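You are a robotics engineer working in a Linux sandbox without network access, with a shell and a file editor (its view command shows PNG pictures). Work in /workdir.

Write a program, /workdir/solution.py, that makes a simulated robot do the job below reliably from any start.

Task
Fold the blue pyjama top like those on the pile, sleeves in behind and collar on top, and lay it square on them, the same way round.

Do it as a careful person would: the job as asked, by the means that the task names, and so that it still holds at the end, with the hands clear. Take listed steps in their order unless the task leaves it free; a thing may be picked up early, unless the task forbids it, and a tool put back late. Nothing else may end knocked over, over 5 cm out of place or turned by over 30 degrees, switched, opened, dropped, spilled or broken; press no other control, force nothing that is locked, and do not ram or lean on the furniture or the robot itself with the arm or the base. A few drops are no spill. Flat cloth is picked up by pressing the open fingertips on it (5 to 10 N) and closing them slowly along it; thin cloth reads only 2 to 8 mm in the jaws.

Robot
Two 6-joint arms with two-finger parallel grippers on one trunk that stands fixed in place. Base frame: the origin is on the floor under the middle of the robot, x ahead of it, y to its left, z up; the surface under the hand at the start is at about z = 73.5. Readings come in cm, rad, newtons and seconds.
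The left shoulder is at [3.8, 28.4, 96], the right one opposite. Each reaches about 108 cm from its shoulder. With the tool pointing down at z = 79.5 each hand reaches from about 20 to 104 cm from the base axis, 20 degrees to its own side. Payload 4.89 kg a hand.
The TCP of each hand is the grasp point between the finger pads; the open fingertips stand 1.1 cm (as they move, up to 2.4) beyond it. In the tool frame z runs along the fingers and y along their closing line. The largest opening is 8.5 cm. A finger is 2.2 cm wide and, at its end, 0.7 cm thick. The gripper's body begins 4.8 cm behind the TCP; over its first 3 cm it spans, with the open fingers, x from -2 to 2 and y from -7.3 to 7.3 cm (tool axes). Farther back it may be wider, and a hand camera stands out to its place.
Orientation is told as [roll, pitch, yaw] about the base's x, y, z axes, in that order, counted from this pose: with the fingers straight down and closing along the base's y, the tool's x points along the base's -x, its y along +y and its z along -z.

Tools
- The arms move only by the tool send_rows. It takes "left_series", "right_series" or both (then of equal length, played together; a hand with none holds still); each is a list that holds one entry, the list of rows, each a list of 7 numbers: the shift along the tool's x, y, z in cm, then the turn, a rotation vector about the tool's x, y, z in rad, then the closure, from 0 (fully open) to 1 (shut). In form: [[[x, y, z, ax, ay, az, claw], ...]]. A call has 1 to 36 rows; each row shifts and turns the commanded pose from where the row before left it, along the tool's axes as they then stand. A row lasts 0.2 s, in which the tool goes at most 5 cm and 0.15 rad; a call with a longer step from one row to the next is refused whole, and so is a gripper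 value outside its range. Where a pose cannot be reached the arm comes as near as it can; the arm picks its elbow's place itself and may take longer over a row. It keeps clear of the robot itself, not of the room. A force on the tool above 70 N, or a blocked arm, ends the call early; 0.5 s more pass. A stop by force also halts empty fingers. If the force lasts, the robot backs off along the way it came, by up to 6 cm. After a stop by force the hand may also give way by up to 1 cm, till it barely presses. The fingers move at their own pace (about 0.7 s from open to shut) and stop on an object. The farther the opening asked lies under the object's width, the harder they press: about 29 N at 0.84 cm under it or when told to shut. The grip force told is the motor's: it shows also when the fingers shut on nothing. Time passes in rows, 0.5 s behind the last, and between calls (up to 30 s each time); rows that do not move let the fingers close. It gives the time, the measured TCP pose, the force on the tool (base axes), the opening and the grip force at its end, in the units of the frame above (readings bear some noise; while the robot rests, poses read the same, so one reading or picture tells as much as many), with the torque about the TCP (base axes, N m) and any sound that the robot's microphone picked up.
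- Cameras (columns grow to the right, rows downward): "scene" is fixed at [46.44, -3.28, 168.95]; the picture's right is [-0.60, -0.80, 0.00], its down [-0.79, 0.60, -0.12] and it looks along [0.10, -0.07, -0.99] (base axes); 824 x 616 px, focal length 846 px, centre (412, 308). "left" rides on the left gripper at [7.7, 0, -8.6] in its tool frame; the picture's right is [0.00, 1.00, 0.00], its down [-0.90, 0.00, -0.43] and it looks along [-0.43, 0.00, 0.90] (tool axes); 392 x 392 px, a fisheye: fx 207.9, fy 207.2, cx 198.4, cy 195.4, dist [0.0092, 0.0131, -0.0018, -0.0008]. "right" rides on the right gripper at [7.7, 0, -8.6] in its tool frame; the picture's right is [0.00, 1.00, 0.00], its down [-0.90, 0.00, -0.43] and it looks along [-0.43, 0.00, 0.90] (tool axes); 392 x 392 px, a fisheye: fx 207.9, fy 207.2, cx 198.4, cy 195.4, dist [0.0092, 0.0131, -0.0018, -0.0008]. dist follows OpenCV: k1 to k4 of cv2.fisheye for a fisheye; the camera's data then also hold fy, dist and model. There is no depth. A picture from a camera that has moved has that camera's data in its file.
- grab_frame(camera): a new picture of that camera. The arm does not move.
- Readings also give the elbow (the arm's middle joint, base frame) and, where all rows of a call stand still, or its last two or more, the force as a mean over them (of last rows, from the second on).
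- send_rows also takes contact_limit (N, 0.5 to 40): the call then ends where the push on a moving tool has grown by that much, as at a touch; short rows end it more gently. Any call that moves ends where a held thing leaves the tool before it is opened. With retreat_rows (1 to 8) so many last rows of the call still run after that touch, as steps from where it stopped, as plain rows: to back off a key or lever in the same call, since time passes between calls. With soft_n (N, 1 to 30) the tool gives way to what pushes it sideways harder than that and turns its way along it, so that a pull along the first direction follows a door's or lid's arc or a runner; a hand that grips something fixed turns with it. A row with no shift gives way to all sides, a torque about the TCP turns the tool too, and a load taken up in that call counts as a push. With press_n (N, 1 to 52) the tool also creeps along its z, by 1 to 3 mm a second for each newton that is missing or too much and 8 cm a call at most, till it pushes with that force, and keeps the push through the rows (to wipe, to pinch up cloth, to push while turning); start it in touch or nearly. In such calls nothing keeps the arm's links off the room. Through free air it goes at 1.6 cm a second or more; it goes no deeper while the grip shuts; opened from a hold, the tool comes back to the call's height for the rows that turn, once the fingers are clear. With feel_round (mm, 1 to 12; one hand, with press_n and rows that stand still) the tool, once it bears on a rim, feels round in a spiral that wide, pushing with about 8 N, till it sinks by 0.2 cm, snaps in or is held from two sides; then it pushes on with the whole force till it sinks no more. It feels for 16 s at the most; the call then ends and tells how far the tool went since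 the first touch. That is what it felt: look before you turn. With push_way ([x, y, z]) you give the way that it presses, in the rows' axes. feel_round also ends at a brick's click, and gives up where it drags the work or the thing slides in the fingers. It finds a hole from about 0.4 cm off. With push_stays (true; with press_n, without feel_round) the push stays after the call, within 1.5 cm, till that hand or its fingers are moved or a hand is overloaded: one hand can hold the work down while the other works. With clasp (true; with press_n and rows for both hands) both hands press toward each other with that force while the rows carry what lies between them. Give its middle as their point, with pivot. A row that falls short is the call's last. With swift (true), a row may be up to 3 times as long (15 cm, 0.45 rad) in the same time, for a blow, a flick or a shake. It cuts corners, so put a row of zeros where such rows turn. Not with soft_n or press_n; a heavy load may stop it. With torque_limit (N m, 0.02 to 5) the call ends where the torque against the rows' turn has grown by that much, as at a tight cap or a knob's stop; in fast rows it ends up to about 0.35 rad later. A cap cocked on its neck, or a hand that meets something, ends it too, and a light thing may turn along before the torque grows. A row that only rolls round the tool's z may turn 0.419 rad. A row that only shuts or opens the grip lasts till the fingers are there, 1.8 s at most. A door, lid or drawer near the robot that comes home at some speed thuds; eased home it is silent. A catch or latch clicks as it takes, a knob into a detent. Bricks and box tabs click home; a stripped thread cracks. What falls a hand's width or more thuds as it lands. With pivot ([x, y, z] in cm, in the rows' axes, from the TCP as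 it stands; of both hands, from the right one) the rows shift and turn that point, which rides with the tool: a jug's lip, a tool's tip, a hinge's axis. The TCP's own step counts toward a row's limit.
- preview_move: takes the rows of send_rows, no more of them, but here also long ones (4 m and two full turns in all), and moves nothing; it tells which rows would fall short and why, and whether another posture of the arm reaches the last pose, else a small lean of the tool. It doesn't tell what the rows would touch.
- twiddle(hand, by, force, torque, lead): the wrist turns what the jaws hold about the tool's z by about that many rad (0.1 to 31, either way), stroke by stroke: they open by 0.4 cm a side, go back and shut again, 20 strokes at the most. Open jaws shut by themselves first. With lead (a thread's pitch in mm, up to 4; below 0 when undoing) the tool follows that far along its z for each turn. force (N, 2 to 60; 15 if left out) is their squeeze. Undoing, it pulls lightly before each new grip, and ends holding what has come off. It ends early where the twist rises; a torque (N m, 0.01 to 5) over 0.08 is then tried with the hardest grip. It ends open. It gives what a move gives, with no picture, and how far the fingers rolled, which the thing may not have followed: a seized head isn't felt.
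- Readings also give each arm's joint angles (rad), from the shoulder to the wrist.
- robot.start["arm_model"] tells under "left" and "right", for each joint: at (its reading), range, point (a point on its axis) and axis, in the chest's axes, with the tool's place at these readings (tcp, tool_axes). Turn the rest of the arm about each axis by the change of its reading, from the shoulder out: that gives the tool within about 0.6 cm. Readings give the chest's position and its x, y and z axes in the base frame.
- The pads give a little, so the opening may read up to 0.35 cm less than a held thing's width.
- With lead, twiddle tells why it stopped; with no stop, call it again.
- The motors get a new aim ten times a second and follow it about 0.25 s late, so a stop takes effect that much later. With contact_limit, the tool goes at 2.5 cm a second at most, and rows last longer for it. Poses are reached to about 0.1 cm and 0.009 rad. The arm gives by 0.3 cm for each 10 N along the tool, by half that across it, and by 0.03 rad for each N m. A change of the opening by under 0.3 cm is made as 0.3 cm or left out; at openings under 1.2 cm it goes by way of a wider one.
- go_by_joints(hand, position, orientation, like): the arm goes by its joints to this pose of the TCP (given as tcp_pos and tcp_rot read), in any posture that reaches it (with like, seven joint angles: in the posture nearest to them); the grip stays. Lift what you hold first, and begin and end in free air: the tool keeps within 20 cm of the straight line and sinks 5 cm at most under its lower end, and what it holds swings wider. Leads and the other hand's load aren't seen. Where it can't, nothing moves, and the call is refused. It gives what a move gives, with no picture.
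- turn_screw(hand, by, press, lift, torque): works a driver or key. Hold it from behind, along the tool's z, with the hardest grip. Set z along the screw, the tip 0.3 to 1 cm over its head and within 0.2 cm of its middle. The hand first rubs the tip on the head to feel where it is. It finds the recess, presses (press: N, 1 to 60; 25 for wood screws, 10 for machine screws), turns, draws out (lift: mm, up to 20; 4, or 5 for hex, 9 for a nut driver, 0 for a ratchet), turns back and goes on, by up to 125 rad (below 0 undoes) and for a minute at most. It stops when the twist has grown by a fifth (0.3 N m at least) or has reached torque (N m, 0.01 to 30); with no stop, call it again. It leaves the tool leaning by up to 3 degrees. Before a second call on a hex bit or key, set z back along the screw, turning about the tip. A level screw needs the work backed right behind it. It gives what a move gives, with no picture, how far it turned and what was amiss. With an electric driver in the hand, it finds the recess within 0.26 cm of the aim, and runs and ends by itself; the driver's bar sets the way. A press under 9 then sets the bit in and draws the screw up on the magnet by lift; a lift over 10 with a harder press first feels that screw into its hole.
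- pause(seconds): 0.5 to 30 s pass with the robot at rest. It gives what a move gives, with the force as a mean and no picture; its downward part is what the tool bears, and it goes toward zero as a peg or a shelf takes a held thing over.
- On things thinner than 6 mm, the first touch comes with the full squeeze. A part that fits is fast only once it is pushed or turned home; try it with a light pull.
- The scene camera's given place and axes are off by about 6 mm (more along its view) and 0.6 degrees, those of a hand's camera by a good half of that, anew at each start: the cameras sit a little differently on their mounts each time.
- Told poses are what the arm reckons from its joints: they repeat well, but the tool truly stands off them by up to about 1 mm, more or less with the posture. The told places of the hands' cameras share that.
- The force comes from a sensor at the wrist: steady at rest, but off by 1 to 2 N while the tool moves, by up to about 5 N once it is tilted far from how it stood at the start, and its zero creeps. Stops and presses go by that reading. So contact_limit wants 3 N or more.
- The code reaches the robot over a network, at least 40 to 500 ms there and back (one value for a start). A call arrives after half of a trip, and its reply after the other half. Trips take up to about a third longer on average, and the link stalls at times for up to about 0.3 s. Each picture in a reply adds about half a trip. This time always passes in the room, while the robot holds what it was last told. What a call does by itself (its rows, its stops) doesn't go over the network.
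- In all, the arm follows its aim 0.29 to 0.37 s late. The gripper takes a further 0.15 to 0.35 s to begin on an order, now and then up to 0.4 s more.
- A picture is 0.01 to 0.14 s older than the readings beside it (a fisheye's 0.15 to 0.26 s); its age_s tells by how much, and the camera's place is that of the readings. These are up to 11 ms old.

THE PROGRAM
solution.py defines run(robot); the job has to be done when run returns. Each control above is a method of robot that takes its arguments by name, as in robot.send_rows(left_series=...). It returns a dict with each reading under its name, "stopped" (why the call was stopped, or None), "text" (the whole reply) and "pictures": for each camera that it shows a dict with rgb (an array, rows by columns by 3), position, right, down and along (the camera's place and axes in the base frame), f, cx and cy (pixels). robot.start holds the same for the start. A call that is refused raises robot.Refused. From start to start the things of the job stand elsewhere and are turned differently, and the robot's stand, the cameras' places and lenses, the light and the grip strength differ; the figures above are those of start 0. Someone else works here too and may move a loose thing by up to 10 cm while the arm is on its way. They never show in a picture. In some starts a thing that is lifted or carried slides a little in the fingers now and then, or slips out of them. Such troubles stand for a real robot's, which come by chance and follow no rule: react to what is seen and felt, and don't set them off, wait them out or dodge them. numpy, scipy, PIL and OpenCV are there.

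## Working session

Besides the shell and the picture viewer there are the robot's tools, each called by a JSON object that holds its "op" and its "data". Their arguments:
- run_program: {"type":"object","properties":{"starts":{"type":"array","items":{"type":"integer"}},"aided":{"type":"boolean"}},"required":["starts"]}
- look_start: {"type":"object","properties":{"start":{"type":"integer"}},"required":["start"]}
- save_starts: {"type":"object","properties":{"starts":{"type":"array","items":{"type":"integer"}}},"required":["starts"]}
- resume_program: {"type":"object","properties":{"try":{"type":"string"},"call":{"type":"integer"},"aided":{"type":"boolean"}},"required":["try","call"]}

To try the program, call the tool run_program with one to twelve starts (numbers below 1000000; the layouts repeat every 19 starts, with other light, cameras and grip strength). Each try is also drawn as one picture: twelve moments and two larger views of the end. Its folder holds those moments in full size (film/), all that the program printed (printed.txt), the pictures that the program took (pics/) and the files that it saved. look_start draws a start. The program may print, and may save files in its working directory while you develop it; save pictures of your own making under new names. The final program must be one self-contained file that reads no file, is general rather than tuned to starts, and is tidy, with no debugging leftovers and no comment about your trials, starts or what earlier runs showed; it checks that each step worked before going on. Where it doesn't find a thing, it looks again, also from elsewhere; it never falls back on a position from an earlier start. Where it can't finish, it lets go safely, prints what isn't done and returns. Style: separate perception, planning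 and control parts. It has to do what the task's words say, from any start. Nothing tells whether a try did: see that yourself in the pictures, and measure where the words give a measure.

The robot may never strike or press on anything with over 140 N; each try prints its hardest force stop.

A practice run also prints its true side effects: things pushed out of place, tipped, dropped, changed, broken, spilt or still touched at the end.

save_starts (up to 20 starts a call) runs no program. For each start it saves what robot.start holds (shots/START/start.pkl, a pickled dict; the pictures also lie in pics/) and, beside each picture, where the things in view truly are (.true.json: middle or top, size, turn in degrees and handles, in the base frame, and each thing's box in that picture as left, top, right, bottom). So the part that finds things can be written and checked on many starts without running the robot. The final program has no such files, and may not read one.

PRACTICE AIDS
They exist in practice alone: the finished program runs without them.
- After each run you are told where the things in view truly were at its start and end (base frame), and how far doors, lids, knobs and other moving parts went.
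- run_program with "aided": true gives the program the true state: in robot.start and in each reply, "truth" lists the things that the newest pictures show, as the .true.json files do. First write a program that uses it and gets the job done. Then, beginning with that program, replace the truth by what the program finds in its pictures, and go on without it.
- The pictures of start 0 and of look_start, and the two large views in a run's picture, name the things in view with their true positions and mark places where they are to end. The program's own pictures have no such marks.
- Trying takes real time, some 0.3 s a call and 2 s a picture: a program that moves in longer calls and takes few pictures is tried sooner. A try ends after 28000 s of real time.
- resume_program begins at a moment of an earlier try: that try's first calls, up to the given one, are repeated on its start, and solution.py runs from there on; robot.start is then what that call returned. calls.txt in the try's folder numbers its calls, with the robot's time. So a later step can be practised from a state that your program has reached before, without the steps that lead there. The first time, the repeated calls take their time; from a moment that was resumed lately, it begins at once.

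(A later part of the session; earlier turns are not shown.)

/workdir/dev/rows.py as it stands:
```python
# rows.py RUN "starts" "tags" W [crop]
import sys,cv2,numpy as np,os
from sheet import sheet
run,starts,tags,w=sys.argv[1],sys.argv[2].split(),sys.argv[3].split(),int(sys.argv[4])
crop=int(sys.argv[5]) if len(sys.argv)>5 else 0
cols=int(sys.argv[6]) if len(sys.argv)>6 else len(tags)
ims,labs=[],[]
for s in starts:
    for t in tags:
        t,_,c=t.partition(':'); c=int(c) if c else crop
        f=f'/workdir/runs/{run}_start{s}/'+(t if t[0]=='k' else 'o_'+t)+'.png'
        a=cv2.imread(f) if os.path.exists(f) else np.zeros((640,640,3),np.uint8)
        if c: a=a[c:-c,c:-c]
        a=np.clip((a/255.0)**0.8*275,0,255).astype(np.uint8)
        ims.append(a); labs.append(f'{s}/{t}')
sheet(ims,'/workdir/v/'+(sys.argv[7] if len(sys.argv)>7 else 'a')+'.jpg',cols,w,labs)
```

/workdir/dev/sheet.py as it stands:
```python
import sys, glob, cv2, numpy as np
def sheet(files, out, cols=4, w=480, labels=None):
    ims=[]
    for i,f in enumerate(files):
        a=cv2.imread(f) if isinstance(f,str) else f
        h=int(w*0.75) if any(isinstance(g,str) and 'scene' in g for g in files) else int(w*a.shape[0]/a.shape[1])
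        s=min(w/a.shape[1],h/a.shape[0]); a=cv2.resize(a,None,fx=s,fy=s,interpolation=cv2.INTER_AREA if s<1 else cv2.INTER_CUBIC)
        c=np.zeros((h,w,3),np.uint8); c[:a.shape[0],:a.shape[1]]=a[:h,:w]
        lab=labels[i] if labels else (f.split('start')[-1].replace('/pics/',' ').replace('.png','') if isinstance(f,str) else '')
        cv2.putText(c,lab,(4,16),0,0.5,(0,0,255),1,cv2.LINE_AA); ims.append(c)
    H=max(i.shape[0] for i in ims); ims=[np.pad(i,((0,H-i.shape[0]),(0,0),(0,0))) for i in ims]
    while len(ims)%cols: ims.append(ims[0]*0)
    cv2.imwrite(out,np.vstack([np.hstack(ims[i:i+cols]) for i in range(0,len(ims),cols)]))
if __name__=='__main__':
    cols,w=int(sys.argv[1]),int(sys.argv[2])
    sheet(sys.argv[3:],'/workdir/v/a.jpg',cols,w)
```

```bash
cd /workdir/dev; cat c_plan.py d_ctl.py devhead.py
```

```text
# --------------------------------------------------------------------------- planning

class Stroke:
    """What one hand is to do with one place of the cloth.

    The fingers close along `closing` round `spot`. Each way point is (xy, z, turn, lean): the turn since
    the pinch, and the lean of the wrist that suits the cloth best.
    """

    def __init__(self, spot, closing, way, opening=3.2, lean=(0.0, 0.0), sweep=0.0, depth=0.0):
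        self.spot, self.closing, self.opening = np.array(spot[:2], float), unit(closing), opening
        self.lean, self.sweep, self.depth = np.array(lean, float), sweep, depth
        self.way = [(self.spot + self.closing * sweep, TABLE_Z + TIP + 0.2 + depth, 0.0, lean)] + list(way)


class Room:
    """Checks poses against the arms' reach, each other and the furniture, and picks hands and leans."""

    LEANS = np.array([[0.0, 0.0]] + [r * direction(a) for r, n in ((0.25, 8), (0.5, 12), (0.75, 12))
                                     for a in np.arange(n) * 2 * np.pi / n])
    TILTS = np.array([0.0, 0.15, -0.15, 0.3, -0.3, 0.45, -0.45, 0.6, -0.6])

    def __init__(self, start):
        self.arms = {hand: ArmModel(start, hand) for hand in HANDS}
        self.boxes = [((0, -200, 0), (200, 200, TABLE_Z))]

    def _free(self, hand, poses):
        links = self.arms[hand].links(poses)
        body = np.arange(len(ArmModel.RADII)) != 7
        points = links[1][:, body, None] + (links[2] - links[1])[:, body, None] * np.linspace(0, 1, 5)[:, None]
        room = links[0]
        for low, high in self.boxes:
            outside = np.maximum(np.array(low) - points, points - np.array(high))
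            gap = np.linalg.norm(np.maximum(outside, 0), axis=-1) + np.minimum(outside.max(-1), 0)
            room = np.minimum(room, (gap.min(2) - ArmModel.RADII[body]).min(1) - 1.0)
        return room, links

    def margin(self, paths):
        """The least room, in cm, along both hands' lists of poses; below 0 the move cannot be made."""
        rows = densify(paths, step=4.0, turn=0.25) if len(paths["left"]) > 1 else paths
        (a, one), (b, two) = (self._free(hand, np.array(rows[hand])) for hand in HANDS)
        return float(min(a.min(), b.min(), link_gap(one, two).min() - 2.5))

    def eased(self, hand, wish):
        """The pose itself, or the one with the nearest lean that leaves the arm room."""
        poses = np.array([wish] + [changed(wish, lean=lean) for lean in self.LEANS])
        return poses[np.argmin(((poses - wish) ** 2).sum(1) + shortage(self._free(hand, poses)[0]))]

    def _options(self, hand, stroke, yaw, index):
        """The poses that may serve at one way point, with their costs and the arm's links."""
        xy, z, turn, wish = stroke.way[index]
        leans = np.vstack([wish, self.LEANS])
        if index == 0:
            leans = np.outer(self.TILTS, perp(stroke.closing)) + (wish @ stroke.closing) * stroke.closing
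        poses = np.array([pose(xy, z, yaw + turn, lean) for lean in leans])
        if z < TABLE_Z + 9:
            slant = np.linalg.norm(leans, axis=1)
            poses[:, :2] += TIP * np.sinc(slant / np.pi)[:, None] * leans
            poses[:, 2] -= TIP * (1 - np.cos(slant)) - 0.9 * np.sin(slant)
        room, links = self._free(hand, changed_gap(poses, stroke.opening))
        cost = ((leans - wish) ** 2).sum(1) + shortage(room)
        best = np.argsort(cost)[:16]
        return poses[best], cost[best], [part[best] for part in links]

    def _cheapest(self, job, idle):
        """The best leans along the way for hands with given strokes and yaws, by dynamic programming."""
        total, trails, before = None, None, None
        for index in range(len(next(iter(job.values()))[0].way)):
            (lp, lc, ll), (rp, rc, rl) = (
                self._options(hand, *job[hand], index) if hand in job
                else (idle[hand][None], np.zeros(1), self.arms[hand].links(idle[hand])) for hand in HANDS)
            i, j = np.indices((len(lp), len(rp))).reshape(2, -1)
            cost = lc[i] + rc[j] + shortage(link_gap([a[i] for a in ll], [a[j] for a in rl]) - 2.5)
            leans = np.hstack([lp[i, 4:6], rp[j, 4:6]])
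            if total is None:
                total, trails = cost, [[pair] for pair in zip(lp[i], rp[j])]
            else:
                steps = total + 0.5 * ((leans[:, None] - before) ** 2).sum(-1)
                total = cost + steps.min(1)
                trails = [trails[k] + [pair] for k, pair in zip(steps.argmin(1), zip(lp[i], rp[j]))]
            before = leans
        trail = trails[int(total.argmin())]
        return float(total.min()), {hand: [pair[k] for pair in trail] for k, hand in enumerate(HANDS)}

    def assign(self, strokes, idle, hands=HANDS):
        """Returns (cost, {hand: (stroke, poses)}) for the best way to do the strokes together, or None."""
        found = []
        for order in itertools.permutations(hands, len(strokes)):
            choices = []
            for hand, stroke in zip(order, strokes):
                yaws = heading(stroke.closing) + np.pi * (np.arange(-2, 2) + 0.5)
                costs = [sum(self._options(hand, stroke, yaw, i)[1][0] for i in range(len(stroke.way))) for yaw in yaws]
                choices.append([(stroke, yaws[k]) for k in np.argsort(costs)[:2] if costs[k] < 30])
            for choice in itertools.product(*choices):
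                cost, paths = self._cheapest(dict(zip(order, choice)), idle)
                cost += 0.01 * sum(abs(yaw) for _, yaw in choice)
                if self.margin(paths) > 0:
                    found.append((cost, {hand: (stroke, paths[hand]) for hand, stroke in zip(order, strokes)}))
        return min(found, key=lambda f: f[0]) if found else None


def changed_gap(poses, gap):
    return np.column_stack([poses[:, :6], np.full(len(poses), gap)])


def shortage(room):
    """A cost that is nil with 3 cm of room or more, and steep with none."""
    return 0.04 * np.maximum(3.0 - room, 0) ** 2 + 30.0 * np.maximum(0.5 - room, 0)


# --------------------------------------------------------------------------- control

class Slipped(Trouble):
    """The cloth is not, or no longer, in a hand."""


class Arms:
    """Moves both hands along poses and pinches cloth."""

    def __init__(self, robot, room):
        self.robot, self.room = robot, room
        self.reading = robot.start
        self.aim = {}
        for hand in HANDS:
            self.aim[hand] = pose((0, 0), 0, gap=min(self.opening(hand), JAW))
            self.aim[hand] = self.measured(hand)
        self.mount = {"left": None, "right": None, "scene": None}

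    def measured(self, hand):
        axes = Rotation.from_euler("xyz", self.reading[hand + "_tcp_rot"]).as_matrix()
        lean = unit(axes[:2, 2]) * np.arccos(np.clip(axes[2, 2], -1, 1))
        upright = Rotation.from_rotvec([lean[1], -lean[0], 0]).as_matrix() @ axes
        yaw = self.aim[hand][3] + wrap(heading(upright[:2, 0]) - self.aim[hand][3])
        place = self.reading[hand + "_tcp_pos"]
        return pose(place, place[2], yaw, lean, self.aim[hand][6])

    def opening(self, hand):
        return float(self.reading[hand + "_finger_gap"])

    def force(self, hand):
        return np.array(self.reading.get(hand + "_mean force", self.reading[hand + "_force"]), float)

    def picture(self, name):
        return Camera(self.robot.grab_frame(camera=name)["pictures"][name], self.mount[name])

    def _send(self, rows, **options):
        """Plays rows of poses in one call and tells whether the hands got to the last ones."""
        series = {}
        for hand, poses in rows.items():
            chain = np.vstack([self.aim[hand], poses])
            axes = tool_axes(chain)
            shifts = np.einsum("nij,ni->nj", axes[:-1], np.diff(chain[:, :3], axis=0))
            turns = Rotation.from_matrix(axes[:-1].transpose(0, 2, 1) @ axes[1:]).as_rotvec()
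            closure = np.clip(1 - chain[1:, 6:] / JAW, 0, 1)
            series[hand + "_series"] = [np.hstack([shifts, turns, closure]).tolist()]
        self.reading = self.robot.send_rows(**series, **options)
        arrived = not self.reading["stopped"]
        for hand, poses in rows.items():
            self.aim[hand] = poses[-1].copy()
            actual = self.measured(hand)
            there = distance(actual[:3], poses[-1][:3]) < 0.8 and distance(actual[3:6], poses[-1][3:6]) < 0.1
            arrived &= there
            if not there or self.reading["stopped"] or options or self.force(hand)[2] < 3:
                self.aim[hand] = actual
        LOG(self, rows, arrived, options)
        return arrived

    def follow(self, paths, step=4.8, settle=0, **options):
        """Moves the given hands through their lists of poses; tells whether they got to the end."""
        rows = densify({hand: [self.aim[hand]] + list(path) for hand, path in paths.items()}, step)
        rows = {hand: np.vstack([r] + [r[-1]] * settle) for hand, r in rows.items()}
        count = len(next(iter(rows.values())))
        return all(self._send({hand: r[i:i + 36] for hand, r in rows.items()}, **options) for i in range(0, count, 36))

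    def travel(self, goals, settle=0):
        """Takes empty hands to their goals over everything on the table, one after the other if need be."""
        now = self.aim
        goals = {**now, **goals}
        lifted, above = ({h: self.room.eased(h, changed(p[h], z=max(p[h][2], TABLE_Z + 15))) for h in HANDS}
                         for p in (now, goals))
        aside = {h: self.parked(h) for h in HANDS}
        stages = {"now": lifted, "goal": above, "aside": aside}
        routes = ([], [("goal", "now")], [("now", "goal")], [("aside", "now"), ("aside", "goal")],
                  [("now", "aside"), ("goal", "aside")], [("aside", "aside")],
                  [("aside", "now"), ("aside", "aside"), ("aside", "goal")],
                  [("now", "aside"), ("aside", "aside"), ("goal", "aside")],
                  [("aside", "now"), ("aside", "aside"), ("goal", "aside")],
                  [("now", "aside"), ("aside", "aside"), ("aside", "goal")])
        best = None
        for route in routes:
            paths = {h: [lifted[h]] + [stages[stop[k]][h] for stop in route] + [above[h]] for k, h in enumerate(HANDS)}
            margin = self.room.margin(paths)
            if best is None or margin > best[0] + 0.3:
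                best = margin, paths
            if margin > 0.5:
                break
        paths = {h: drop_repeats(best[1], goals, now)[h] for h in HANDS}
        if not self.follow(paths, settle=settle):
            raise Trouble("an arm did not get to its place")

    def parked(self, hand):
        side = 1.0 if hand == "left" else -1.0
        return pose((38.0, side * 40.0), TABLE_Z + 40, gap=JAW)

    def pinch(self, plan, idle):
        """Presses the open fingertips on the cloth and closes them along it; an empty hand tries farther in."""
        opened = {hand: changed(poses[0], xy=poses[0][:2] - stroke.closing * stroke.sweep, gap=stroke.opening)
                  for hand, (stroke, poses) in plan.items()}
        self.travel({**idle, **opened})
        empty = list(plan)
        for attempt in range(3):
            for _ in range(3):
                self._send({hand: np.array([self.aim[hand]] * 3) for hand in empty}, press_n=7.0)
                if min(self.force(hand)[2] for hand in empty) > 4.0:
                    break
            rows = {}
            for hand in empty:
                stroke, start = plan[hand][0], self.aim[hand]
                shut = changed(start, xy=start[:2] + stroke.closing * stroke.sweep, gap=0.0)
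                rows[hand] = np.array([start + (shut - start) * k for k in ((0.5, 1.0) if stroke.sweep else (0.0, 1.0))])
            self._send(rows, press_n=7.0)
            empty = [hand for hand in empty if self.opening(hand) < 0.1]
            if not empty or attempt == 2:
                break
            for hand in empty:
                opened[hand][:2] += 0.7 * plan[hand][0].closing
            self.follow({h: [changed(self.aim[h], z=self.aim[h][2] + 2), changed(opened[h], z=opened[h][2] + 2),
                             changed(opened[h], z=opened[h][2] + 1.9), opened[h]] for h in empty})
        self.check_hold(plan)

    def check_hold(self, hands):
        for hand in hands:
            if self.opening(hand) < 0.1:
                raise Slipped("the %s hand holds no cloth" % hand)

    def carry(self, paths, step=4.0, settle=0):
        arrived = self.follow({h: [changed(p, gap=0.0) for p in path] for h, path in paths.items()}, step, settle)
        self.check_hold(paths)
        if not arrived:
            raise (Slipped if "left the tool" in str(self.reading["stopped"]) else Trouble)("a move with the cloth ended early")

    def release(self, paths, opening=1.8):
        """Opens the fingers a little and draws them off the cloth, on along the way that they came."""
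        moves = {}
        for hand, path in paths.items():
            p = self.aim[hand]
            onward = unit(path[-1][:2] - path[-2][:2])
            opened = changed(p, xy=p[:2] + onward * opening / 3, gap=opening)
            back = opened.copy()
            back[:3] -= 3.5 * tool_axes(p)[:, 2]
            back[:2] += 1.5 * onward
            moves[hand] = opened, self.room.eased(hand, back)
        self.follow({hand: [move[0]] for hand, move in moves.items()}, settle=1)
        self.follow({hand: [move[1]] for hand, move in moves.items()}, step=2.0)


def drop_repeats(paths, goals, now):
    full = {h: [now[h]] + paths[h] + [goals[h]] for h in HANDS}
    keep = [i for i in range(1, len(full["left"]))
            if any(distance(full[h][i], full[h][i - 1]) > 1e-6 for h in HANDS)] or [1]
    return {h: [full[h][i] for i in keep] for h in HANDS}


import os, builtins, time, pickle
_LOG = open("log.txt", "a")
_T0 = time.time()
def print(*a, **k):
    k.pop("flush", None)
    builtins.print(*a, **k, file=_LOG, flush=True)
START = int(os.getcwd().split("start")[-1].split("_")[0]) if "start" in os.getcwd() else -1
np.set_printoptions(precision=2, suppress=True, linewidth=200)
def LOG(arms, rows, arrived, options):
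    L = arms.reading
    print("  mv t=%.1f w=%.0f n=%d" % (L["time"], time.time() - _T0, len(next(iter(rows.values())))), options or "",
          *[f"| {h[0]} {arms.measured(h)[:6]} g{L[h+'_finger_gap']} F{L[h+'_force']}" for h in rows],
          "" if arrived or options else "SHORT " + str([l for l in L["text"].split("\n") if "short" in l or "stopped" in l]))
def SAVE(tag, view, centre, marks=(), half=32):
    c = np.round(to_cells(centre)).astype(int); n = int(half / CELL)
    im = np.pad(view.image, ((n, n), (n, n), (0, 0)))[c[0]:c[0] + 2 * n, c[1]:c[1] + 2 * n]
    im = cv2.resize(im[::-1, ::-1, ::-1], None, fx=2, fy=2, interpolation=cv2.INTER_CUBIC)
    for m in marks:
        m = np.atleast_2d(m)
        q = np.round((2 * n - 1 - (to_cells(m) - c + n))[:, ::-1] * 2).astype(np.int32)
        if len(q) == 1: cv2.circle(im, tuple(map(int, q[0])), 4, (0, 0, 255), 1)
        else: cv2.polylines(im, [q], len(q) > 2, (0, 255, 0), 1)
    cv2.imwrite(f"o_{tag}.png", im)
    pickle.dump(view.camera.data, open(f"cam_{tag}.pkl", "wb"))
def truth(r, name="blue pyjama top"):
    return [x for x in (r.get("truth") or []) if x["name"] == name]
```

```bash
cd /workdir/dev; cat e8.py; cat mk.sh fake.py t3.py
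```

```text
NEAR = {0: 39, 1: 29, 2: 29, 3: 29, 4: 24, 5: 34, 6: 19, 7: 29, 9: 24, 10: 19, 11: 34, 12: 39, 13: 29, 14: 19, 16: 29, 17: 39}
LEFT = {0: 34, 1: 24, 2: 34, 3: 24, 5: 29, 6: 34, 7: 14, 9: 29, 10: 34, 11: 29, 12: 34, 13: 34, 14: 34, 16: 24}
PILE = {13: (50.5, -65.3, -4), 2: (49.4, -60.1, 23), 6: (39.9, -67, 2), 14: (41.6, -55.1, 21), 9: (56.1, -63.2, -18), 11: (63.2, -69.3, 1), 5: (53.1, -62, 3), 3: (50.8, -61, 2), 1: (45.9, -68.9, -9), 16: (53.2, -64.1, -14)}
X, Y = np.array([1.0, 0]), np.array([0, 1.0])
Z0 = np.zeros(2)
G = TABLE_Z + TIP


def arc(p, q, z0, z1, lean, k=0.8, n=4, hmin=2.5, spread=Z0):
    r = distance(p, q) / 2
    return [((p + q) / 2 + (p - q) / 2 * np.cos(t) + spread * min(1, 2 * t / np.pi), z0 + (z1 - z0) * t / np.pi + max(k * r, hmin) * np.sin(t), 0.0, unit(q - p) * lean * t / np.pi)
            for t in np.linspace(0, np.pi, n + 1)[1:]]


class Exp:
    def __init__(s, robot):
        s.robot = robot
        s.room = Room(robot.start)
        s.A = Arms(robot, s.room)
        s.near, s.left = NEAR[START % 19], LEFT[START % 19]
        s.pile = PILE[START % 19]
        s.room.boxes.append(((s.near + 43, s.left - 36, 0), (s.near + 68, s.left, 78)))
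        s.idle = {h: s.A.parked(h) for h in HANDS}

    def look(s, c, tag, h=40, z=TABLE_Z + 0.3):
        s.A.travel(dict(right=pose((c[0] + 3, c[1]), TABLE_Z + h, gap=JAW), left=s.idle["left"]), settle=2)
        r = s.robot.grab_frame(camera="right")
        v = TopView(Camera(r["pictures"]["right"]), z)
        sh = min((Shape(b) for b in blobs(v.cloth, 100)), key=lambda b: distance(b.centre, c))
        t = truth(r)
        print("VIEW", tag, "area %.0f" % sh.area, [{k: x[k] for k in ("own_corners", "neck", "top_z", "lies_open", "corners")} for x in t])
        s.v, s.c, s.tag = v, c, tag
        SAVE(tag, v, c)
        return sh

    def do(s, strokes, hands=HANDS, stretch=False, marks=(), opening=1.8, peek=()):
        SAVE(s.tag, s.v, s.c, [k.spot for k in strokes] + list(marks)) if hasattr(s, "v") else None
        t0 = time.process_time()
        f = s.room.assign(strokes, s.idle, hands)
        if f is None:
            raise Trouble("no plan")
        print("PLAN cost %.2f cpu %.1f" % (f[0], time.process_time() - t0))
        plan = f[1]
        s.A.pinch(plan, s.idle)
        paths = {h: p[1:] for h, (_, p) in plan.items()}
        if stretch:
            s.A.carry({h: p[:stretch] for h, p in paths.items()}, step=4.8)
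            d = unit((s.A.aim["left"] - s.A.aim["right"])[:2]); more = 0
            while True:
                pull = (s.A.force("right") - s.A.force("left"))[:2] @ d / 2
                if pull > 2.2 or more > 11:
                    break
                e = 2.6 if pull < 1 else 1.3
                more += e
                s.A.carry({h: [changed(s.A.aim[h], xy=s.A.aim[h][:2] + sg * d * e / 2)] for h, sg in zip(HANDS, (1, -1))})
            print("STRETCH", more, pull)
            paths = {h: [changed(q, xy=q[:2] + sg * d * more / 2) for q in paths[h][stretch:]] for h, sg in zip(HANDS, (1, -1))}
        done = 0
        for k in peek:
            k = k % (len(paths["right"]) + 1)
            s.A.carry({h: p[done:k] for h, p in paths.items()}, step=3.0); done = k
            cv2.imwrite("k_%d.png" % k, s.A.picture("left").rgb[..., ::-1])
        if done < len(next(iter(paths.values()))):
            s.A.carry({h: p[done:] for h, p in paths.items()})
        s.A.release(paths, opening)


def lay(spots, closings, width, drop, end, way, turn_to=Y, opening=3.2, leans=(Z0, Z0), sweeps=(0, 0), travel=None, zend=G + 0.8, endlean=0.5, drag=0):
    a, b = spots
    m0, d0 = (a + b) / 2, unit(a - b)
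    turn = wrap(heading(turn_to) - heading(d0))
    travel = travel or drop
    start = end - way * travel
    out = []
    for k, sg in enumerate((1, -1)):
        o = sg * turn_to * width / 2
        half = sg * direction(heading(d0) + turn / 2) * (distance(a, b) + width) / 4
        t = turn if width < 33 else wrap(2 * (heading(X) - heading(closings[k]))) / 2
        w = [(spots[k] + closings[k] * sweeps[k], G + 8, 0, leans[k]),
             ((m0 + start) / 2 + half, G + drop * 0.7, t / 2, Z0),
             (start - way * 2 + o, G + drop + 3, t, Z0),
             (start + way * 3 + o, G + drop - 3, t, Z0),
             (end - way * travel * 0.5 + o, G + drop * 0.42, t, way * endlean * 0.6),
             (end - way * 5 + o, zend + 2.0, t, way * endlean),
             (end + o, zend, t, way * endlean)]
        out.append(Stroke(spots[k], closings[k], w, opening, leans[k], sweeps[k]))
    return out


def run(robot):
    E = Exp(robot)
    near, y0 = E.near, max(E.left - 51, -24.0)
    V = VARIANTS[START]
    print("VARIANT", V)
    t = truth(robot.start)[0]
    cl, cr = np.array(t["own_corners"][2][:2]), np.array(t["own_corners"][3][:2])
    F = Frame(cl, direction(heading(cl - cr) - 0.64))
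    pl, pr = F.at(-1.6, 0.9), cr + 2.0 * F.up - 1.0 * F.across
    E.do(lay((pl, pr), (F.up, direction(heading(F.up) + 1.0 + np.pi / 2)), 35, 33, np.array([near + 8, y0]), -X, opening=3.6, leans=(F.across * 0.3, Z0), endlean=0), stretch=3)
    c = np.array([near + 22, y0])
    sh = E.look(c, "1")
    fr, w = body_frame(sh, -X, (3, 15))
    cs = [sh.farthest(unit(-fr.up - sg * fr.across)) for sg in (1, -1)]
    d = unit(cs[0] - cs[1]); u = perp(d)
    spots = [cs[0] - d * 1.7 + u * 0.9, cs[1] + d * 1.7 + u * 0.9]
    print("HEM", cs, w)
    E.do(lay(spots, (u, u), 26.5, 40, np.array([near + 39.5, y0]), X, travel=min(41, near + 39.5 - 24), endlean=0.3))
    sh = E.look(c, "2")
    fr, w = body_frame(sh, -X)
    spots = [sh.edge(fr.at(25, sg * 12.5), fr.up) - fr.up * 1.2 for sg in (-1, 1)]
    E.do(lay(spots, (-fr.up, -fr.up), 25.5, 37, np.array([near + 38.5, y0]), X, travel=min(40, near + 38.5 - 24)))
    fr = None
    for sg, tag in ((-1, "3"), (1, "4")):
        sh = E.look(c, tag)
        if fr is None:
            fr, w = body_frame(sh, X)
            L = fr.of(sh.points)[:, 0].max()
            print("BODY", fr.origin, fr.up, w, L)
        out = sg * fr.across
        loc = fr.of(sh.outline)
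        e1 = sh.edge(fr.at(3.0), out)
        up_part = sh.outline[loc[:, 0] > L - 18]
        tip = up_part[np.argmax(up_part @ unit(out + 0.3 * fr.up))]
        e2 = sh.edge(fr.at(fr.of(tip)[0] + V["cuff_t"]), out)
        strokes = []
        for k, e in enumerate((e1, e2)):
            p = e - out * 0.9
            inner = p - out * 1.6
            tt, ss = fr.of(inner)
            if k == 1 and V["template"]:
                tt, ss = L - 10.5, sg * V["template"]
            q = fr.at(tt, sg * (2 * 9.5 + 0.2) - ss)
            strokes.append(Stroke(p, -out, arc(inner, q, G + 0.3, G + 0.9, 0.6), sweep=1.6, lean=out * 0.08))
        E.do(strokes)
    sh = E.look(c, "5")
    fr, w = body_frame(sh, X, (3, 34))
    L = fr.of(sh.points)[:, 0].max()
    print("STRIP", fr.origin, fr.up, w, L)
    strokes = []
    way = -fr.up if V["half"] == "collar" else fr.up
    for sg in (1, -1):
        e = sh.edge(fr.at(L / 2, sg * (w / 2 - 1.8)), -way)
        p = e + way * 1.0
        inner = p + way * 1.6
        tt, ss = fr.of(inner)
        q = fr.at((L - 4.0 - tt) if V["half"] == "hem" else (L - 3.5 - tt), ss)
        strokes.append(Stroke(p, way, arc(inner, q, G + 0.5, G + 1.8, 0.7, k=V["k"], n=6, spread=sg * fr.across * 0.4), sweep=1.6, depth=0.2, lean=-way * 0.1))
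    E.do(strokes)
    c = fr.at(L / 2 + (-11 if V["half"] == "collar" else 11))
    up = -fr.up
    if V["half"] == "hem":
        sh = E.look(c, "6", h=30, z=TABLE_Z + 1.2)
        loc = fr.of(sh.points); mid = loc[(loc[:, 0] > L - 14) & (loc[:, 0] < L - 5), 1]
        spots = [sh.edge(fr.at(L - 10, s_), fr.up) - fr.up * 1.5 for s_ in (mid.max() - 2.0, mid.min() + 2.0)]
        up = direction(np.pi - V["turn"])
        c = np.array([near + 19, y0])
        st = lay(spots, (-fr.up, -fr.up), distance(*spots) + 0.6, 18, c + up * 7.5, up, turn_to=-perp(up), opening=4.2, sweeps=(2.1, 2.1), leans=(fr.up * 0.1, fr.up * 0.1), travel=20, zend=G + 1.5, endlean=0.7)
        E.do(st, opening=2.2)
    E.idle["left"] = pose((44, 12), 94, -1.3, (-0.2, 0.8), JAW)
    sh = E.look(c, "7", h=30, z=TABLE_Z + 1.5)
    P = Frame(E.pile[:2], direction(np.radians(E.pile[2])))
    H = G + 4.2
    K = Frame(sh.centre, up)
    for _ in range(3):
        loc = K.of(sh.outline); t0 = np.percentile(loc[:, 0], 5); e = loc[(loc[:, 0] < t0 + 2.5) & (np.abs(loc[:, 1]) < 7)]
        sl, off = np.polyfit(e[:, 1], e[:, 0], 1)
        K = Frame(K.origin, K.up - sl * K.across)
    loc = K.of(sh.points); low = loc[loc[:, 0] < off + 10]
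    K = Frame(K.at(off, np.percentile(low[:, 1], [1, 99]).mean()), K.up); w = np.ptp(np.percentile(low[:, 1], [1, 99]))
    print("PACKET", K.origin, K.up, w, K.of(sh.points).max(0))
    g = np.array([V["inset"], -(w / 2 - V["side"])]) if V["grip"] == "corner" else np.array([V["inset"], 0.0])
    pull = unit(g - (10.3, 0)); arm = distance(g, (10.3, 0)); arm += 70 / arm
    T = Frame(P.at(-11.3), P.up)
    closing = unit(K.up + V["diag"] * K.across)
    h0, h1 = K.at(*pull) - K.origin, T.at(*pull) - T.origin
    S, F_ = K.at(*g) - h0 * arm, T.at(*g) - h1 * arm
    F1 = F_ - h1 * 6
    k = distance(S, F1) * (0.42 + 0.08 * abs(wrap(heading(h1) - heading(h0) + 2) - 2))
    u = np.linspace(0, 1, 11)[1:, None]
    B = (1 - u) ** 3 * S + 3 * u * (1 - u) ** 2 * (S + h0 * k) + 3 * u * u * (1 - u) * (F1 - h1 * k) + u ** 3 * F1
    D = 3 * (1 - u) ** 2 * h0 * k + 6 * u * (1 - u) * (F1 - h1 * k - S - h0 * k) + 3 * u * u * h1 * k
    B, D = np.vstack([B, F_]), np.vstack([D, h1])
    hd = np.unwrap([heading(h0)] + [heading(d) for d in D])
    w_ = []
    for b, h in zip(B, hd[1:]):
        xy = b + direction(h) * arm
        gap = np.linalg.norm(np.maximum(np.abs(P.of(xy)) - (11.5, 9.5), 0))
        w_.append((xy, np.interp(gap, [V["rise"], V["rise"] + 8], [H + V["over"], G + 1.5]), h - hd[0], direction(h) * V["lean"]))
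    w_[-1] = w_[-1][:1] + (H + 1.2,) + w_[-1][2:]
    print("PATH", np.array([[*a[0], a[1], a[2]] for a in w_]))
    first = next(i for i, a in enumerate(w_) if a[1] > H + V["over"] - 0.01) + 1
    E.do([Stroke(K.at(*g), closing, w_, opening=4.5, depth=0.3, sweep=0)], hands=("right",), opening=2.4, peek=sorted({min(first, 8), min(first + 1, 9), min(first + 2, 10)}))
    E.look(P.origin, "8", h=30, z=TABLE_Z + 5.8)
    cv2.imwrite("k_end.png", E.A.picture("left").rgb[..., ::-1])
    SAVE("8", E.v, P.origin, [P.at(np.array([-1, -1, 1, 1]) * 11.45, np.array([-1, 1, 1, -1]) * 9.45)])


def var(**k):
    return {**dict(cuff_t=0.3, template=20.0, k=0.8, half="hem", turn=0.5, grip="corner", inset=1.6, side=2.0, diag=0.0, rise=6, over=2.5, lean=0.6), **k}


VARIANTS = {13: var(), 32: var(diag=1.0, template=0), 51: var(half="collar"), 70: var(half="collar", diag=1.0, k=0.6, template=0), 2: var(diag=1.0, over=3.5), 21: var(half="collar", k=0.5, over=1.5),
            3: var(grip="mid", over=2.5, lean=0.9), 22: var(diag=1, template=21, lean=0.2), 5: var(turn=0, cuff_t=1.5), 24: var(half="collar", template=21, side=3.5), 9: var(side=3.5, template=0), 16: var(half="collar", diag=1, cuff_t=1.5)}
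#!/bin/bash
cd /workdir/dev; cat "$@" > /workdir/solution.py; python3 -m py_compile /workdir/solution.py && echo built
"""Kinematic stand-in for the robot: checks rows and replays a drawn top view."""
import pickle, numpy as np
from scipy.spatial.transform import Rotation
class Fake:
    class Refused(Exception): pass
    def __init__(s, start):
        s.start=pickle.load(open(f'/workdir/shots/{start}/start.pkl','rb')); s.r=dict(s.start); s.t=0
        s.P={h:np.array(s.r[h+'_tcp_pos']) for h in('left','right')}
        s.R={h:Rotation.from_euler('xyz',s.r[h+'_tcp_rot']).as_matrix()@np.diag([-1.,1,-1]) for h in s.P}
    def send_rows(s, **k):
        for h in s.P:
            for row in k.get(h+'_series',[[]])[0]:
                assert np.linalg.norm(row[:3])<=5 and np.linalg.norm(row[3:6])<=0.15 and 0<=row[6]<=1,row
                s.P[h]=s.P[h]+s.R[h]@row[:3]; s.R[h]=s.R[h]@Rotation.from_rotvec(row[3:6]).as_matrix(); s.r[h+'_finger_gap']=round(max(0.4,8.5*(1-row[6])),2)
            s.r[h+'_tcp_pos']=list(s.P[h]); s.r[h+'_tcp_rot']=list(Rotation.from_matrix(s.R[h]@np.diag([-1.,1,-1])).as_euler('xyz'))
        n=max(len(k.get(h+'_series',[[]])[0]) for h in s.P); assert 0<n<=36
        s.t+=0.2*n+0.7; s.r['time']=s.t
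        return dict(s.r)
    def grab_frame(s, camera): return dict(s.r)
import os,sys,json
from fake import Fake
os.makedirs('/tmp/x_start13',exist_ok=True); os.chdir('/tmp/x_start13'); open('log.txt','w')
exec(open('/workdir/solution.py').read())
T=np.array([(0,15),(24.5,14.7),(23,18),(30.5,22.5),(36.5,14.5),(41,5.3),(40,0)]); T=np.vstack([T,T[-2::-1]*[1,-1]])
def look(s,c,tag,h=40,z=0):
    s.A.travel(dict(right=pose((c[0] + 3, c[1]), TABLE_Z + h, gap=JAW), left=s.idle["left"]), settle=2)
    y=max(s.left - 51, -24.0); n=s.near
    rect=lambda a,b:np.array([(a,9.5),(b,9.5),(b,-9.5),(a,-9.5)])
    f,P={'1':(Frame((n+36,y),-X),T),'2':(Frame((n+41,y),-X),T),'5':(Frame((n,y),X),rect(0,41)),'6':(Frame(c,X),rect(-11,10)),'7':(Frame(c,direction(-VARIANTS[START]['turn']*(VARIANTS[START]['half']=='hem'))),rect(-11,11))}.get(tag,(Frame((n,y),X),T))
    print('VIEW',tag); s.tag=tag
    return Shape(filled(f.at(P[:,0],P[:,1])))
Exp.look=look; SAVE=lambda *a,**k:None
for START in VARIANTS:
    r=Fake(START%19); r.start['truth']=json.load(open(f'/workdir/shots/{START%19}/pics/000_scene.true.json'))['things']
    try: run(r)
    except AttributeError as e: builtins.print(START,'ok',r.t, e)
    except Trouble as e: builtins.print(START,'FAIL',e,open('log.txt').read().split('VIEW')[-1][:3])
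```

View /workdir/v/a.jpg

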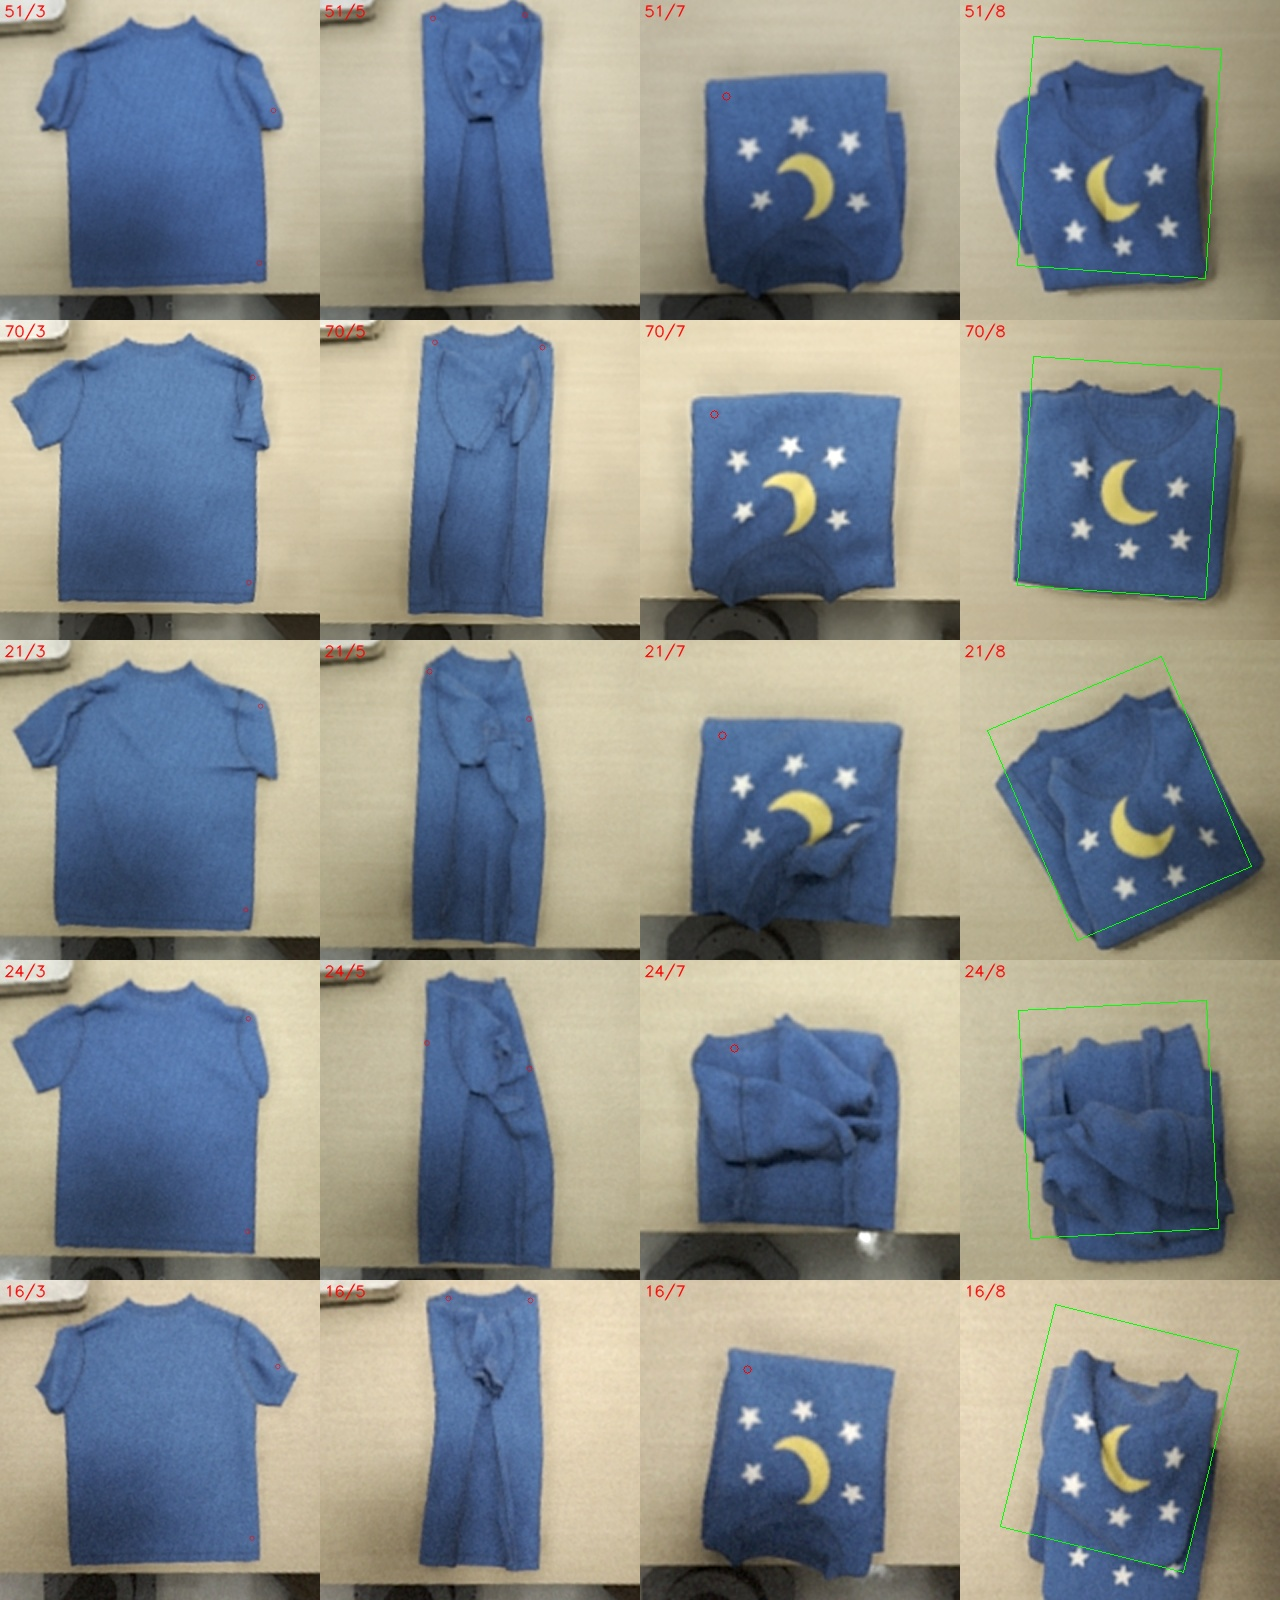

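```bash
cd /workdir/dev; python3 rows.py 011 "13 32 2 3 22 5 9" "3:60 5:80 6:160 7:160 8:160" 260 0 5 b; ls /workdir/runs/011_start70
```

```text
calls.txt
cam_1.pkl
cam_2.pkl
cam_3.pkl
cam_4.pkl
cam_5.pkl
cam_7.pkl
cam_8.pkl
film
film.png
k_10.png
k_8.png
k_9.png
k_end.png
log.txt
o_1.png
o_2.png
o_3.png
o_4.png
o_5.png
o_7.png
o_8.png
pics
printed.txt
solution.py
```

View /workdir/v/b.jpg

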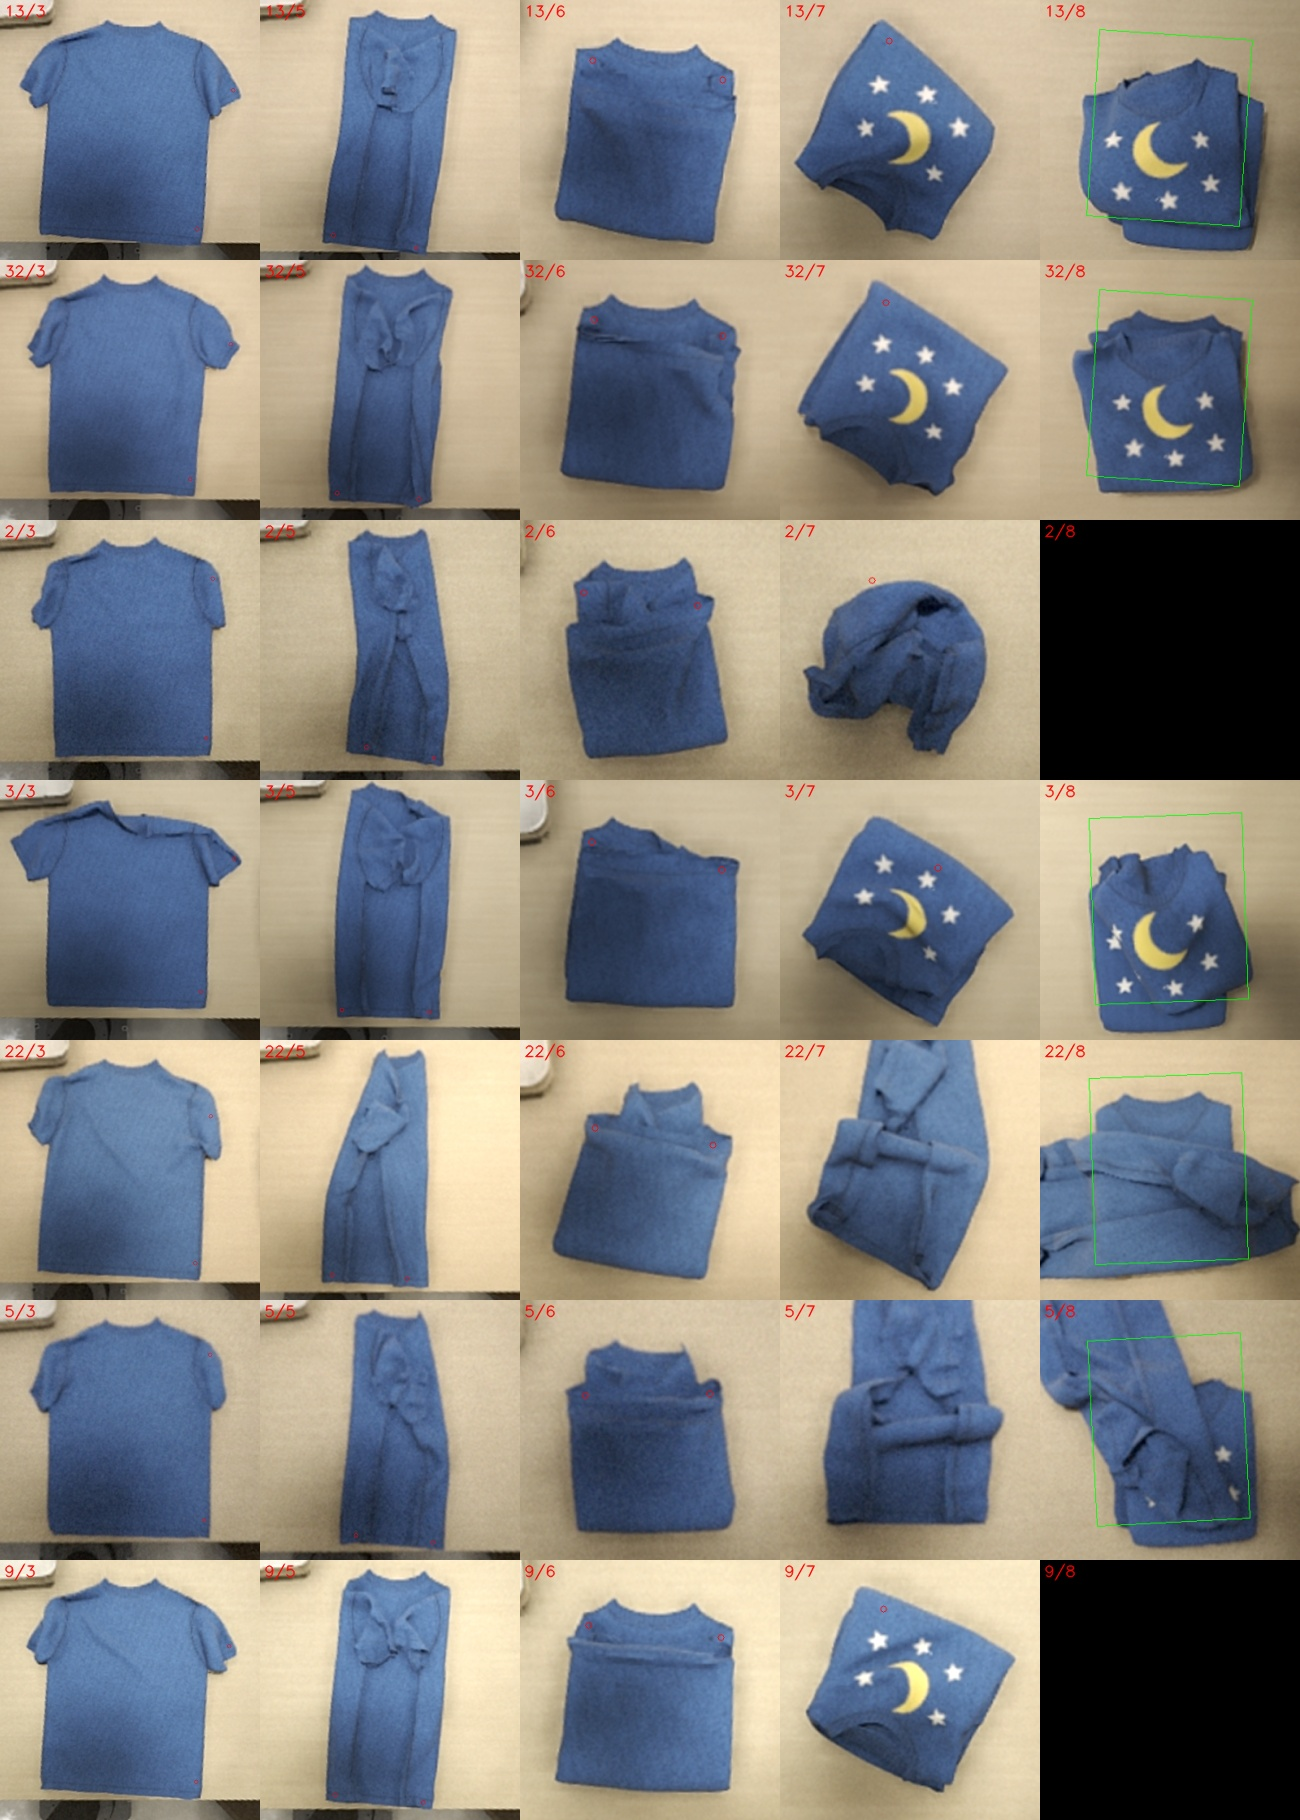

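```bash
cd /workdir/dev; python3 rows.py 011 "70" "7:140 k_8 k_9 k_10 8:140 k_end" 480 0 3 a; cat /workdir/runs/011_start70/printed.txt | cut -c1-900; grep -v "^  mv" /workdir/runs/011_start70/log.txt | cut -c1-400; tail -22 /workdir/runs/011_start70/log.txt | cut -c1-200
```

```text
VARIANT {'cuff_t': 0.3, 'template': 0, 'k': 0.6, 'half': 'collar', 'turn': 0.5, 'grip': 'corner', 'inset': 1.6, 'side': 2.0, 'diag': 1.0, 'rise': 6, 'over': 2.5, 'lean': 0.6}
PLAN cost 0.07 cpu 1.5
STRETCH 6.5 3.697899940512526
VIEW 1 area 1009 [{'own_corners': [[64.9, -29.3, 73.7], [63.1, 1.7, 74.4], [37.4, 3.1, 74.8], [35.9, -37.6, 73.6]], 'neck': [36.2, -15.2, 73.7], 'top_z': 77.4, 'lies_open': 0.72, 'corners': [[34.9, -39.0, 74.1], [64.9, -29.3, 73.7], [63.1, 1.7, 74.4], [34.7, 4.6, 75.8]]}]
HEM [array([63. ,  1.4]), array([ 64.8, -28.6])] 31.62203901925895
PLAN cost 0.87 cpu 1.5
VIEW 2 area 1428 [{'own_corners': [[70.3, -32.6, 73.9], [70.8, -1.8, 73.7], [39.0, 5.5, 74.4], [36.2, -40.3, 74.1]], 'neck': [27.9, -15.8, 73.7], 'top_z': 76.0, 'lies_open': 0.98, 'corners': [[70.3, -32.6, 73.9], [70.2, -1.2, 74.3], [35.5, 4.1, 74.5], [36.2, -40.3, 74.1]]}]
PLAN cost 1.07 cpu 1.6
VIEW 3 area 1367 [{'own_corners': [[30.6, -32.6, 73.7], [30.9, -0.7, 74.3], [63.9, 6.2, 74.5], [58.4, -32.8, 75.6]], 'neck': [73.1, -16.6, 73.7], 'top_z': 76.4, 'lies_open': 0.93, 'corners': [[30.6, -32.6, 73.7], [68.2, -32.0, 75.9], [64.2, 6.6, 74.0], [30.9, -0.7, 74.3]]}]
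BODY [ 31.38 -16.62] [ 1.   -0.01] 31.61241546790876 42.886221648588815
PLAN cost 0.18 cpu 0.5
VIEW 4 area 1112 [{'own_corners': [[30.8, -21.3, 75.1], [30.8, -0.8, 74.3], [63.9, 6.2, 74.5], [59.7, -18.5, 74.6]], 'neck': [73.0, -16.6, 73.7], 'top_z': 76.8, 'lies_open': 0.77, 'corners': [[30.4, -26.5, 74.6], [71.7, -26.3, 74.2], [64.2, 6.6, 74.0], [30.8, -0.8, 74.3]]}]
PLAN cost 0.16 cpu 0.9
VIEW 5 area 822 [{'own_corners': [[30.7, -21.3, 75.2], [31.3, -12.0, 74.9], [63.0, -20.3, 75.5], [60.4, -20.2, 75.1]], 'neck': [72.8, -17.6, 73.7], 'top_z': 77.0, 'lies_open': 0.58, 'corners': [[71.5, -27.4, 74.1], [72.3, -8.7, 74.1], [30.5, -6.5, 74.4], [30.2, -26.6, 74.6]]}]
STRIP [ 31.08 -16.16] [ 1.   -0.06] 19.647899525855586 42.844453001664434
PLAN cost 0.77 cpu 1.3
VIEW 7 area 392 [{'own_corners': [[30.3, -21.2, 74.6], [30.8, -11.7, 74.5], [39.0, -18.1, 74.0], [41.2, -18.5, 74.5]], 'neck': [29.4, -15.0, 74.0], 'top_z': 77.5, 'lies_open': 0.29, 'corners': [[30.1, -26.9, 74.1], [49.2, -26.8, 76.1], [48.5, -6.0, 74.2], [29.9, -6.2, 73.7]]}]
PACKET [ 49.65 -16.21] [-1.   -0.03] 19.72178494830036 [20.67 10.56]
PATH [[ 57.86  -9.09  77.4   -0.35]
 [ 65.82 -14.82  77.4   -0.77]
 [ 70.57 -22.82  77.4   -1.16]
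 [ 72.92 -31.11  77.4   -1.48]
 [ 73.61 -39.35  77.4   -1.76]
 [ 72.52 -47.57  77.78  -2.02]
 [ 69.19 -55.38  82.16  -2.28]
 [ 63.25 -62.02  82.6   -2.58]
 [ 54.92 -66.56  82.6   -2.91]
 [ 45.   -68.76  82.6   -3.24]
 [ 40.28 -72.47  81.3   -3.24]]
PLAN cost 0.41 cpu 0.1
VIEW 8 area 408 [{'own_corners': [[59.1, -60.1, 78.7], [57.8, -70.3, 78.6], [49.9, -63.4, 78.6], [47.5, -62.8, 78.3]], 'neck': [58.7, -67.8, 78.4], 'top_z': 81.1, 'lies_open': 0.31, 'corners': [[57.1, -76.8, 79.4], [59.7, -54.8, 77.8], [39.9, -54.6, 79.5], [38.9, -74.7, 80.3]]}]
 [ 65.82 -14.82  77.4   -0.77]
 [ 70.57 -22.82  77.4   -1.16]
 [ 72.92 -31.11  77.4   -1.48]
 [ 73.61 -39.35  77.4   -1.76]
 [ 72.52 -47.57  77.78  -2.02]
 [ 69.19 -55.38  82.16  -2.28]
 [ 63.25 -62.02  82.6   -2.58]
 [ 54.92 -66.56  82.6   -2.91]
 [ 45.   -68.76  82.6   -3.24]
 [ 40.28 -72.47  81.3   -3.24]]
PLAN cost 0.41 cpu 0.1
  mv t=149.8 w=1149 n=9  | l [43.94 11.96 93.96 -1.3  -0.2   0.8 ] g8.51 F[-1.8, -0.1, -0.8] | r [48.1  -8.61 76.55 -0.76  0.11 -0.1 ] g4.52 F[-0.3, -0.4, 4.2] 
  mv t=151.3 w=1166 n=3 {'press_n': 7.0} | r [48.09 -8.64 76.46 -0.76  0.11 -0.1 ] g4.52 F[-0.3, 0.2, 6.5] 
  mv t=155.1 w=1211 n=2 {'press_n': 7.0} | r [48.09 -8.63 76.67 -0.76  0.11 -0.09] g0.79 F[-0.5, -1.7, 7.9] 
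  mv t=161.8 w=1313 n=28  | r [ 63.35 -62.06  82.    -3.34  -0.14  -0.59] g0.68 F[-0.8, 0.5, 0.2] 
  mv t=164.1 w=1357 n=4  | r [ 54.89 -66.53  82.55  -3.66  -0.32  -0.5 ] g0.68 F[-0.5, 0.2, 0.1] 
  mv t=166.7 w=1449 n=4  | r [ 45.05 -68.81  82.58  -4.    -0.48  -0.37] g0.65 F[-1.3, 0.3, 0.3] 
  mv t=168.6 w=1510 n=2  | r [ 39.18 -73.27  81.36  -4.    -0.47  -0.37] g0.65 F[-1.4, 0.4, 0.6] 
  mv t=170.1 w=1552 n=2  | r [ 38.53 -73.81  81.4   -4.    -0.47  -0.37] g2.36 F[-1.7, 0.6, 1.0] 
  mv t=171.7 w=1577 n=3  | r [ 35.81 -75.89  84.25  -4.    -0.47  -0.37] g2.36 F[-1.7, 0.1, 0.4] 
  mv t=179.5 w=1585 n=34  | l [43.98 11.98 93.92 -1.3  -0.2   0.8 ] g8.51 F[-1.4, 0.5, -0.7] | r [ 53.46 -65.35 103.6    0.    -0.    -0.01] g8.48 F[-0.5, -0.3, -0.1] 
VIEW 8 area 408 [{'own_corners': [[59.1, -60.1, 78.7], [57.8, -70.3, 78.6], [49.9, -63.4, 78.6], [47.5, -62.8, 78.3]], 'neck': [58.7, -67.8, 78.4], 'top_z': 81.1, 'lies_open': 0.31, 'corners': [[57.1,
```

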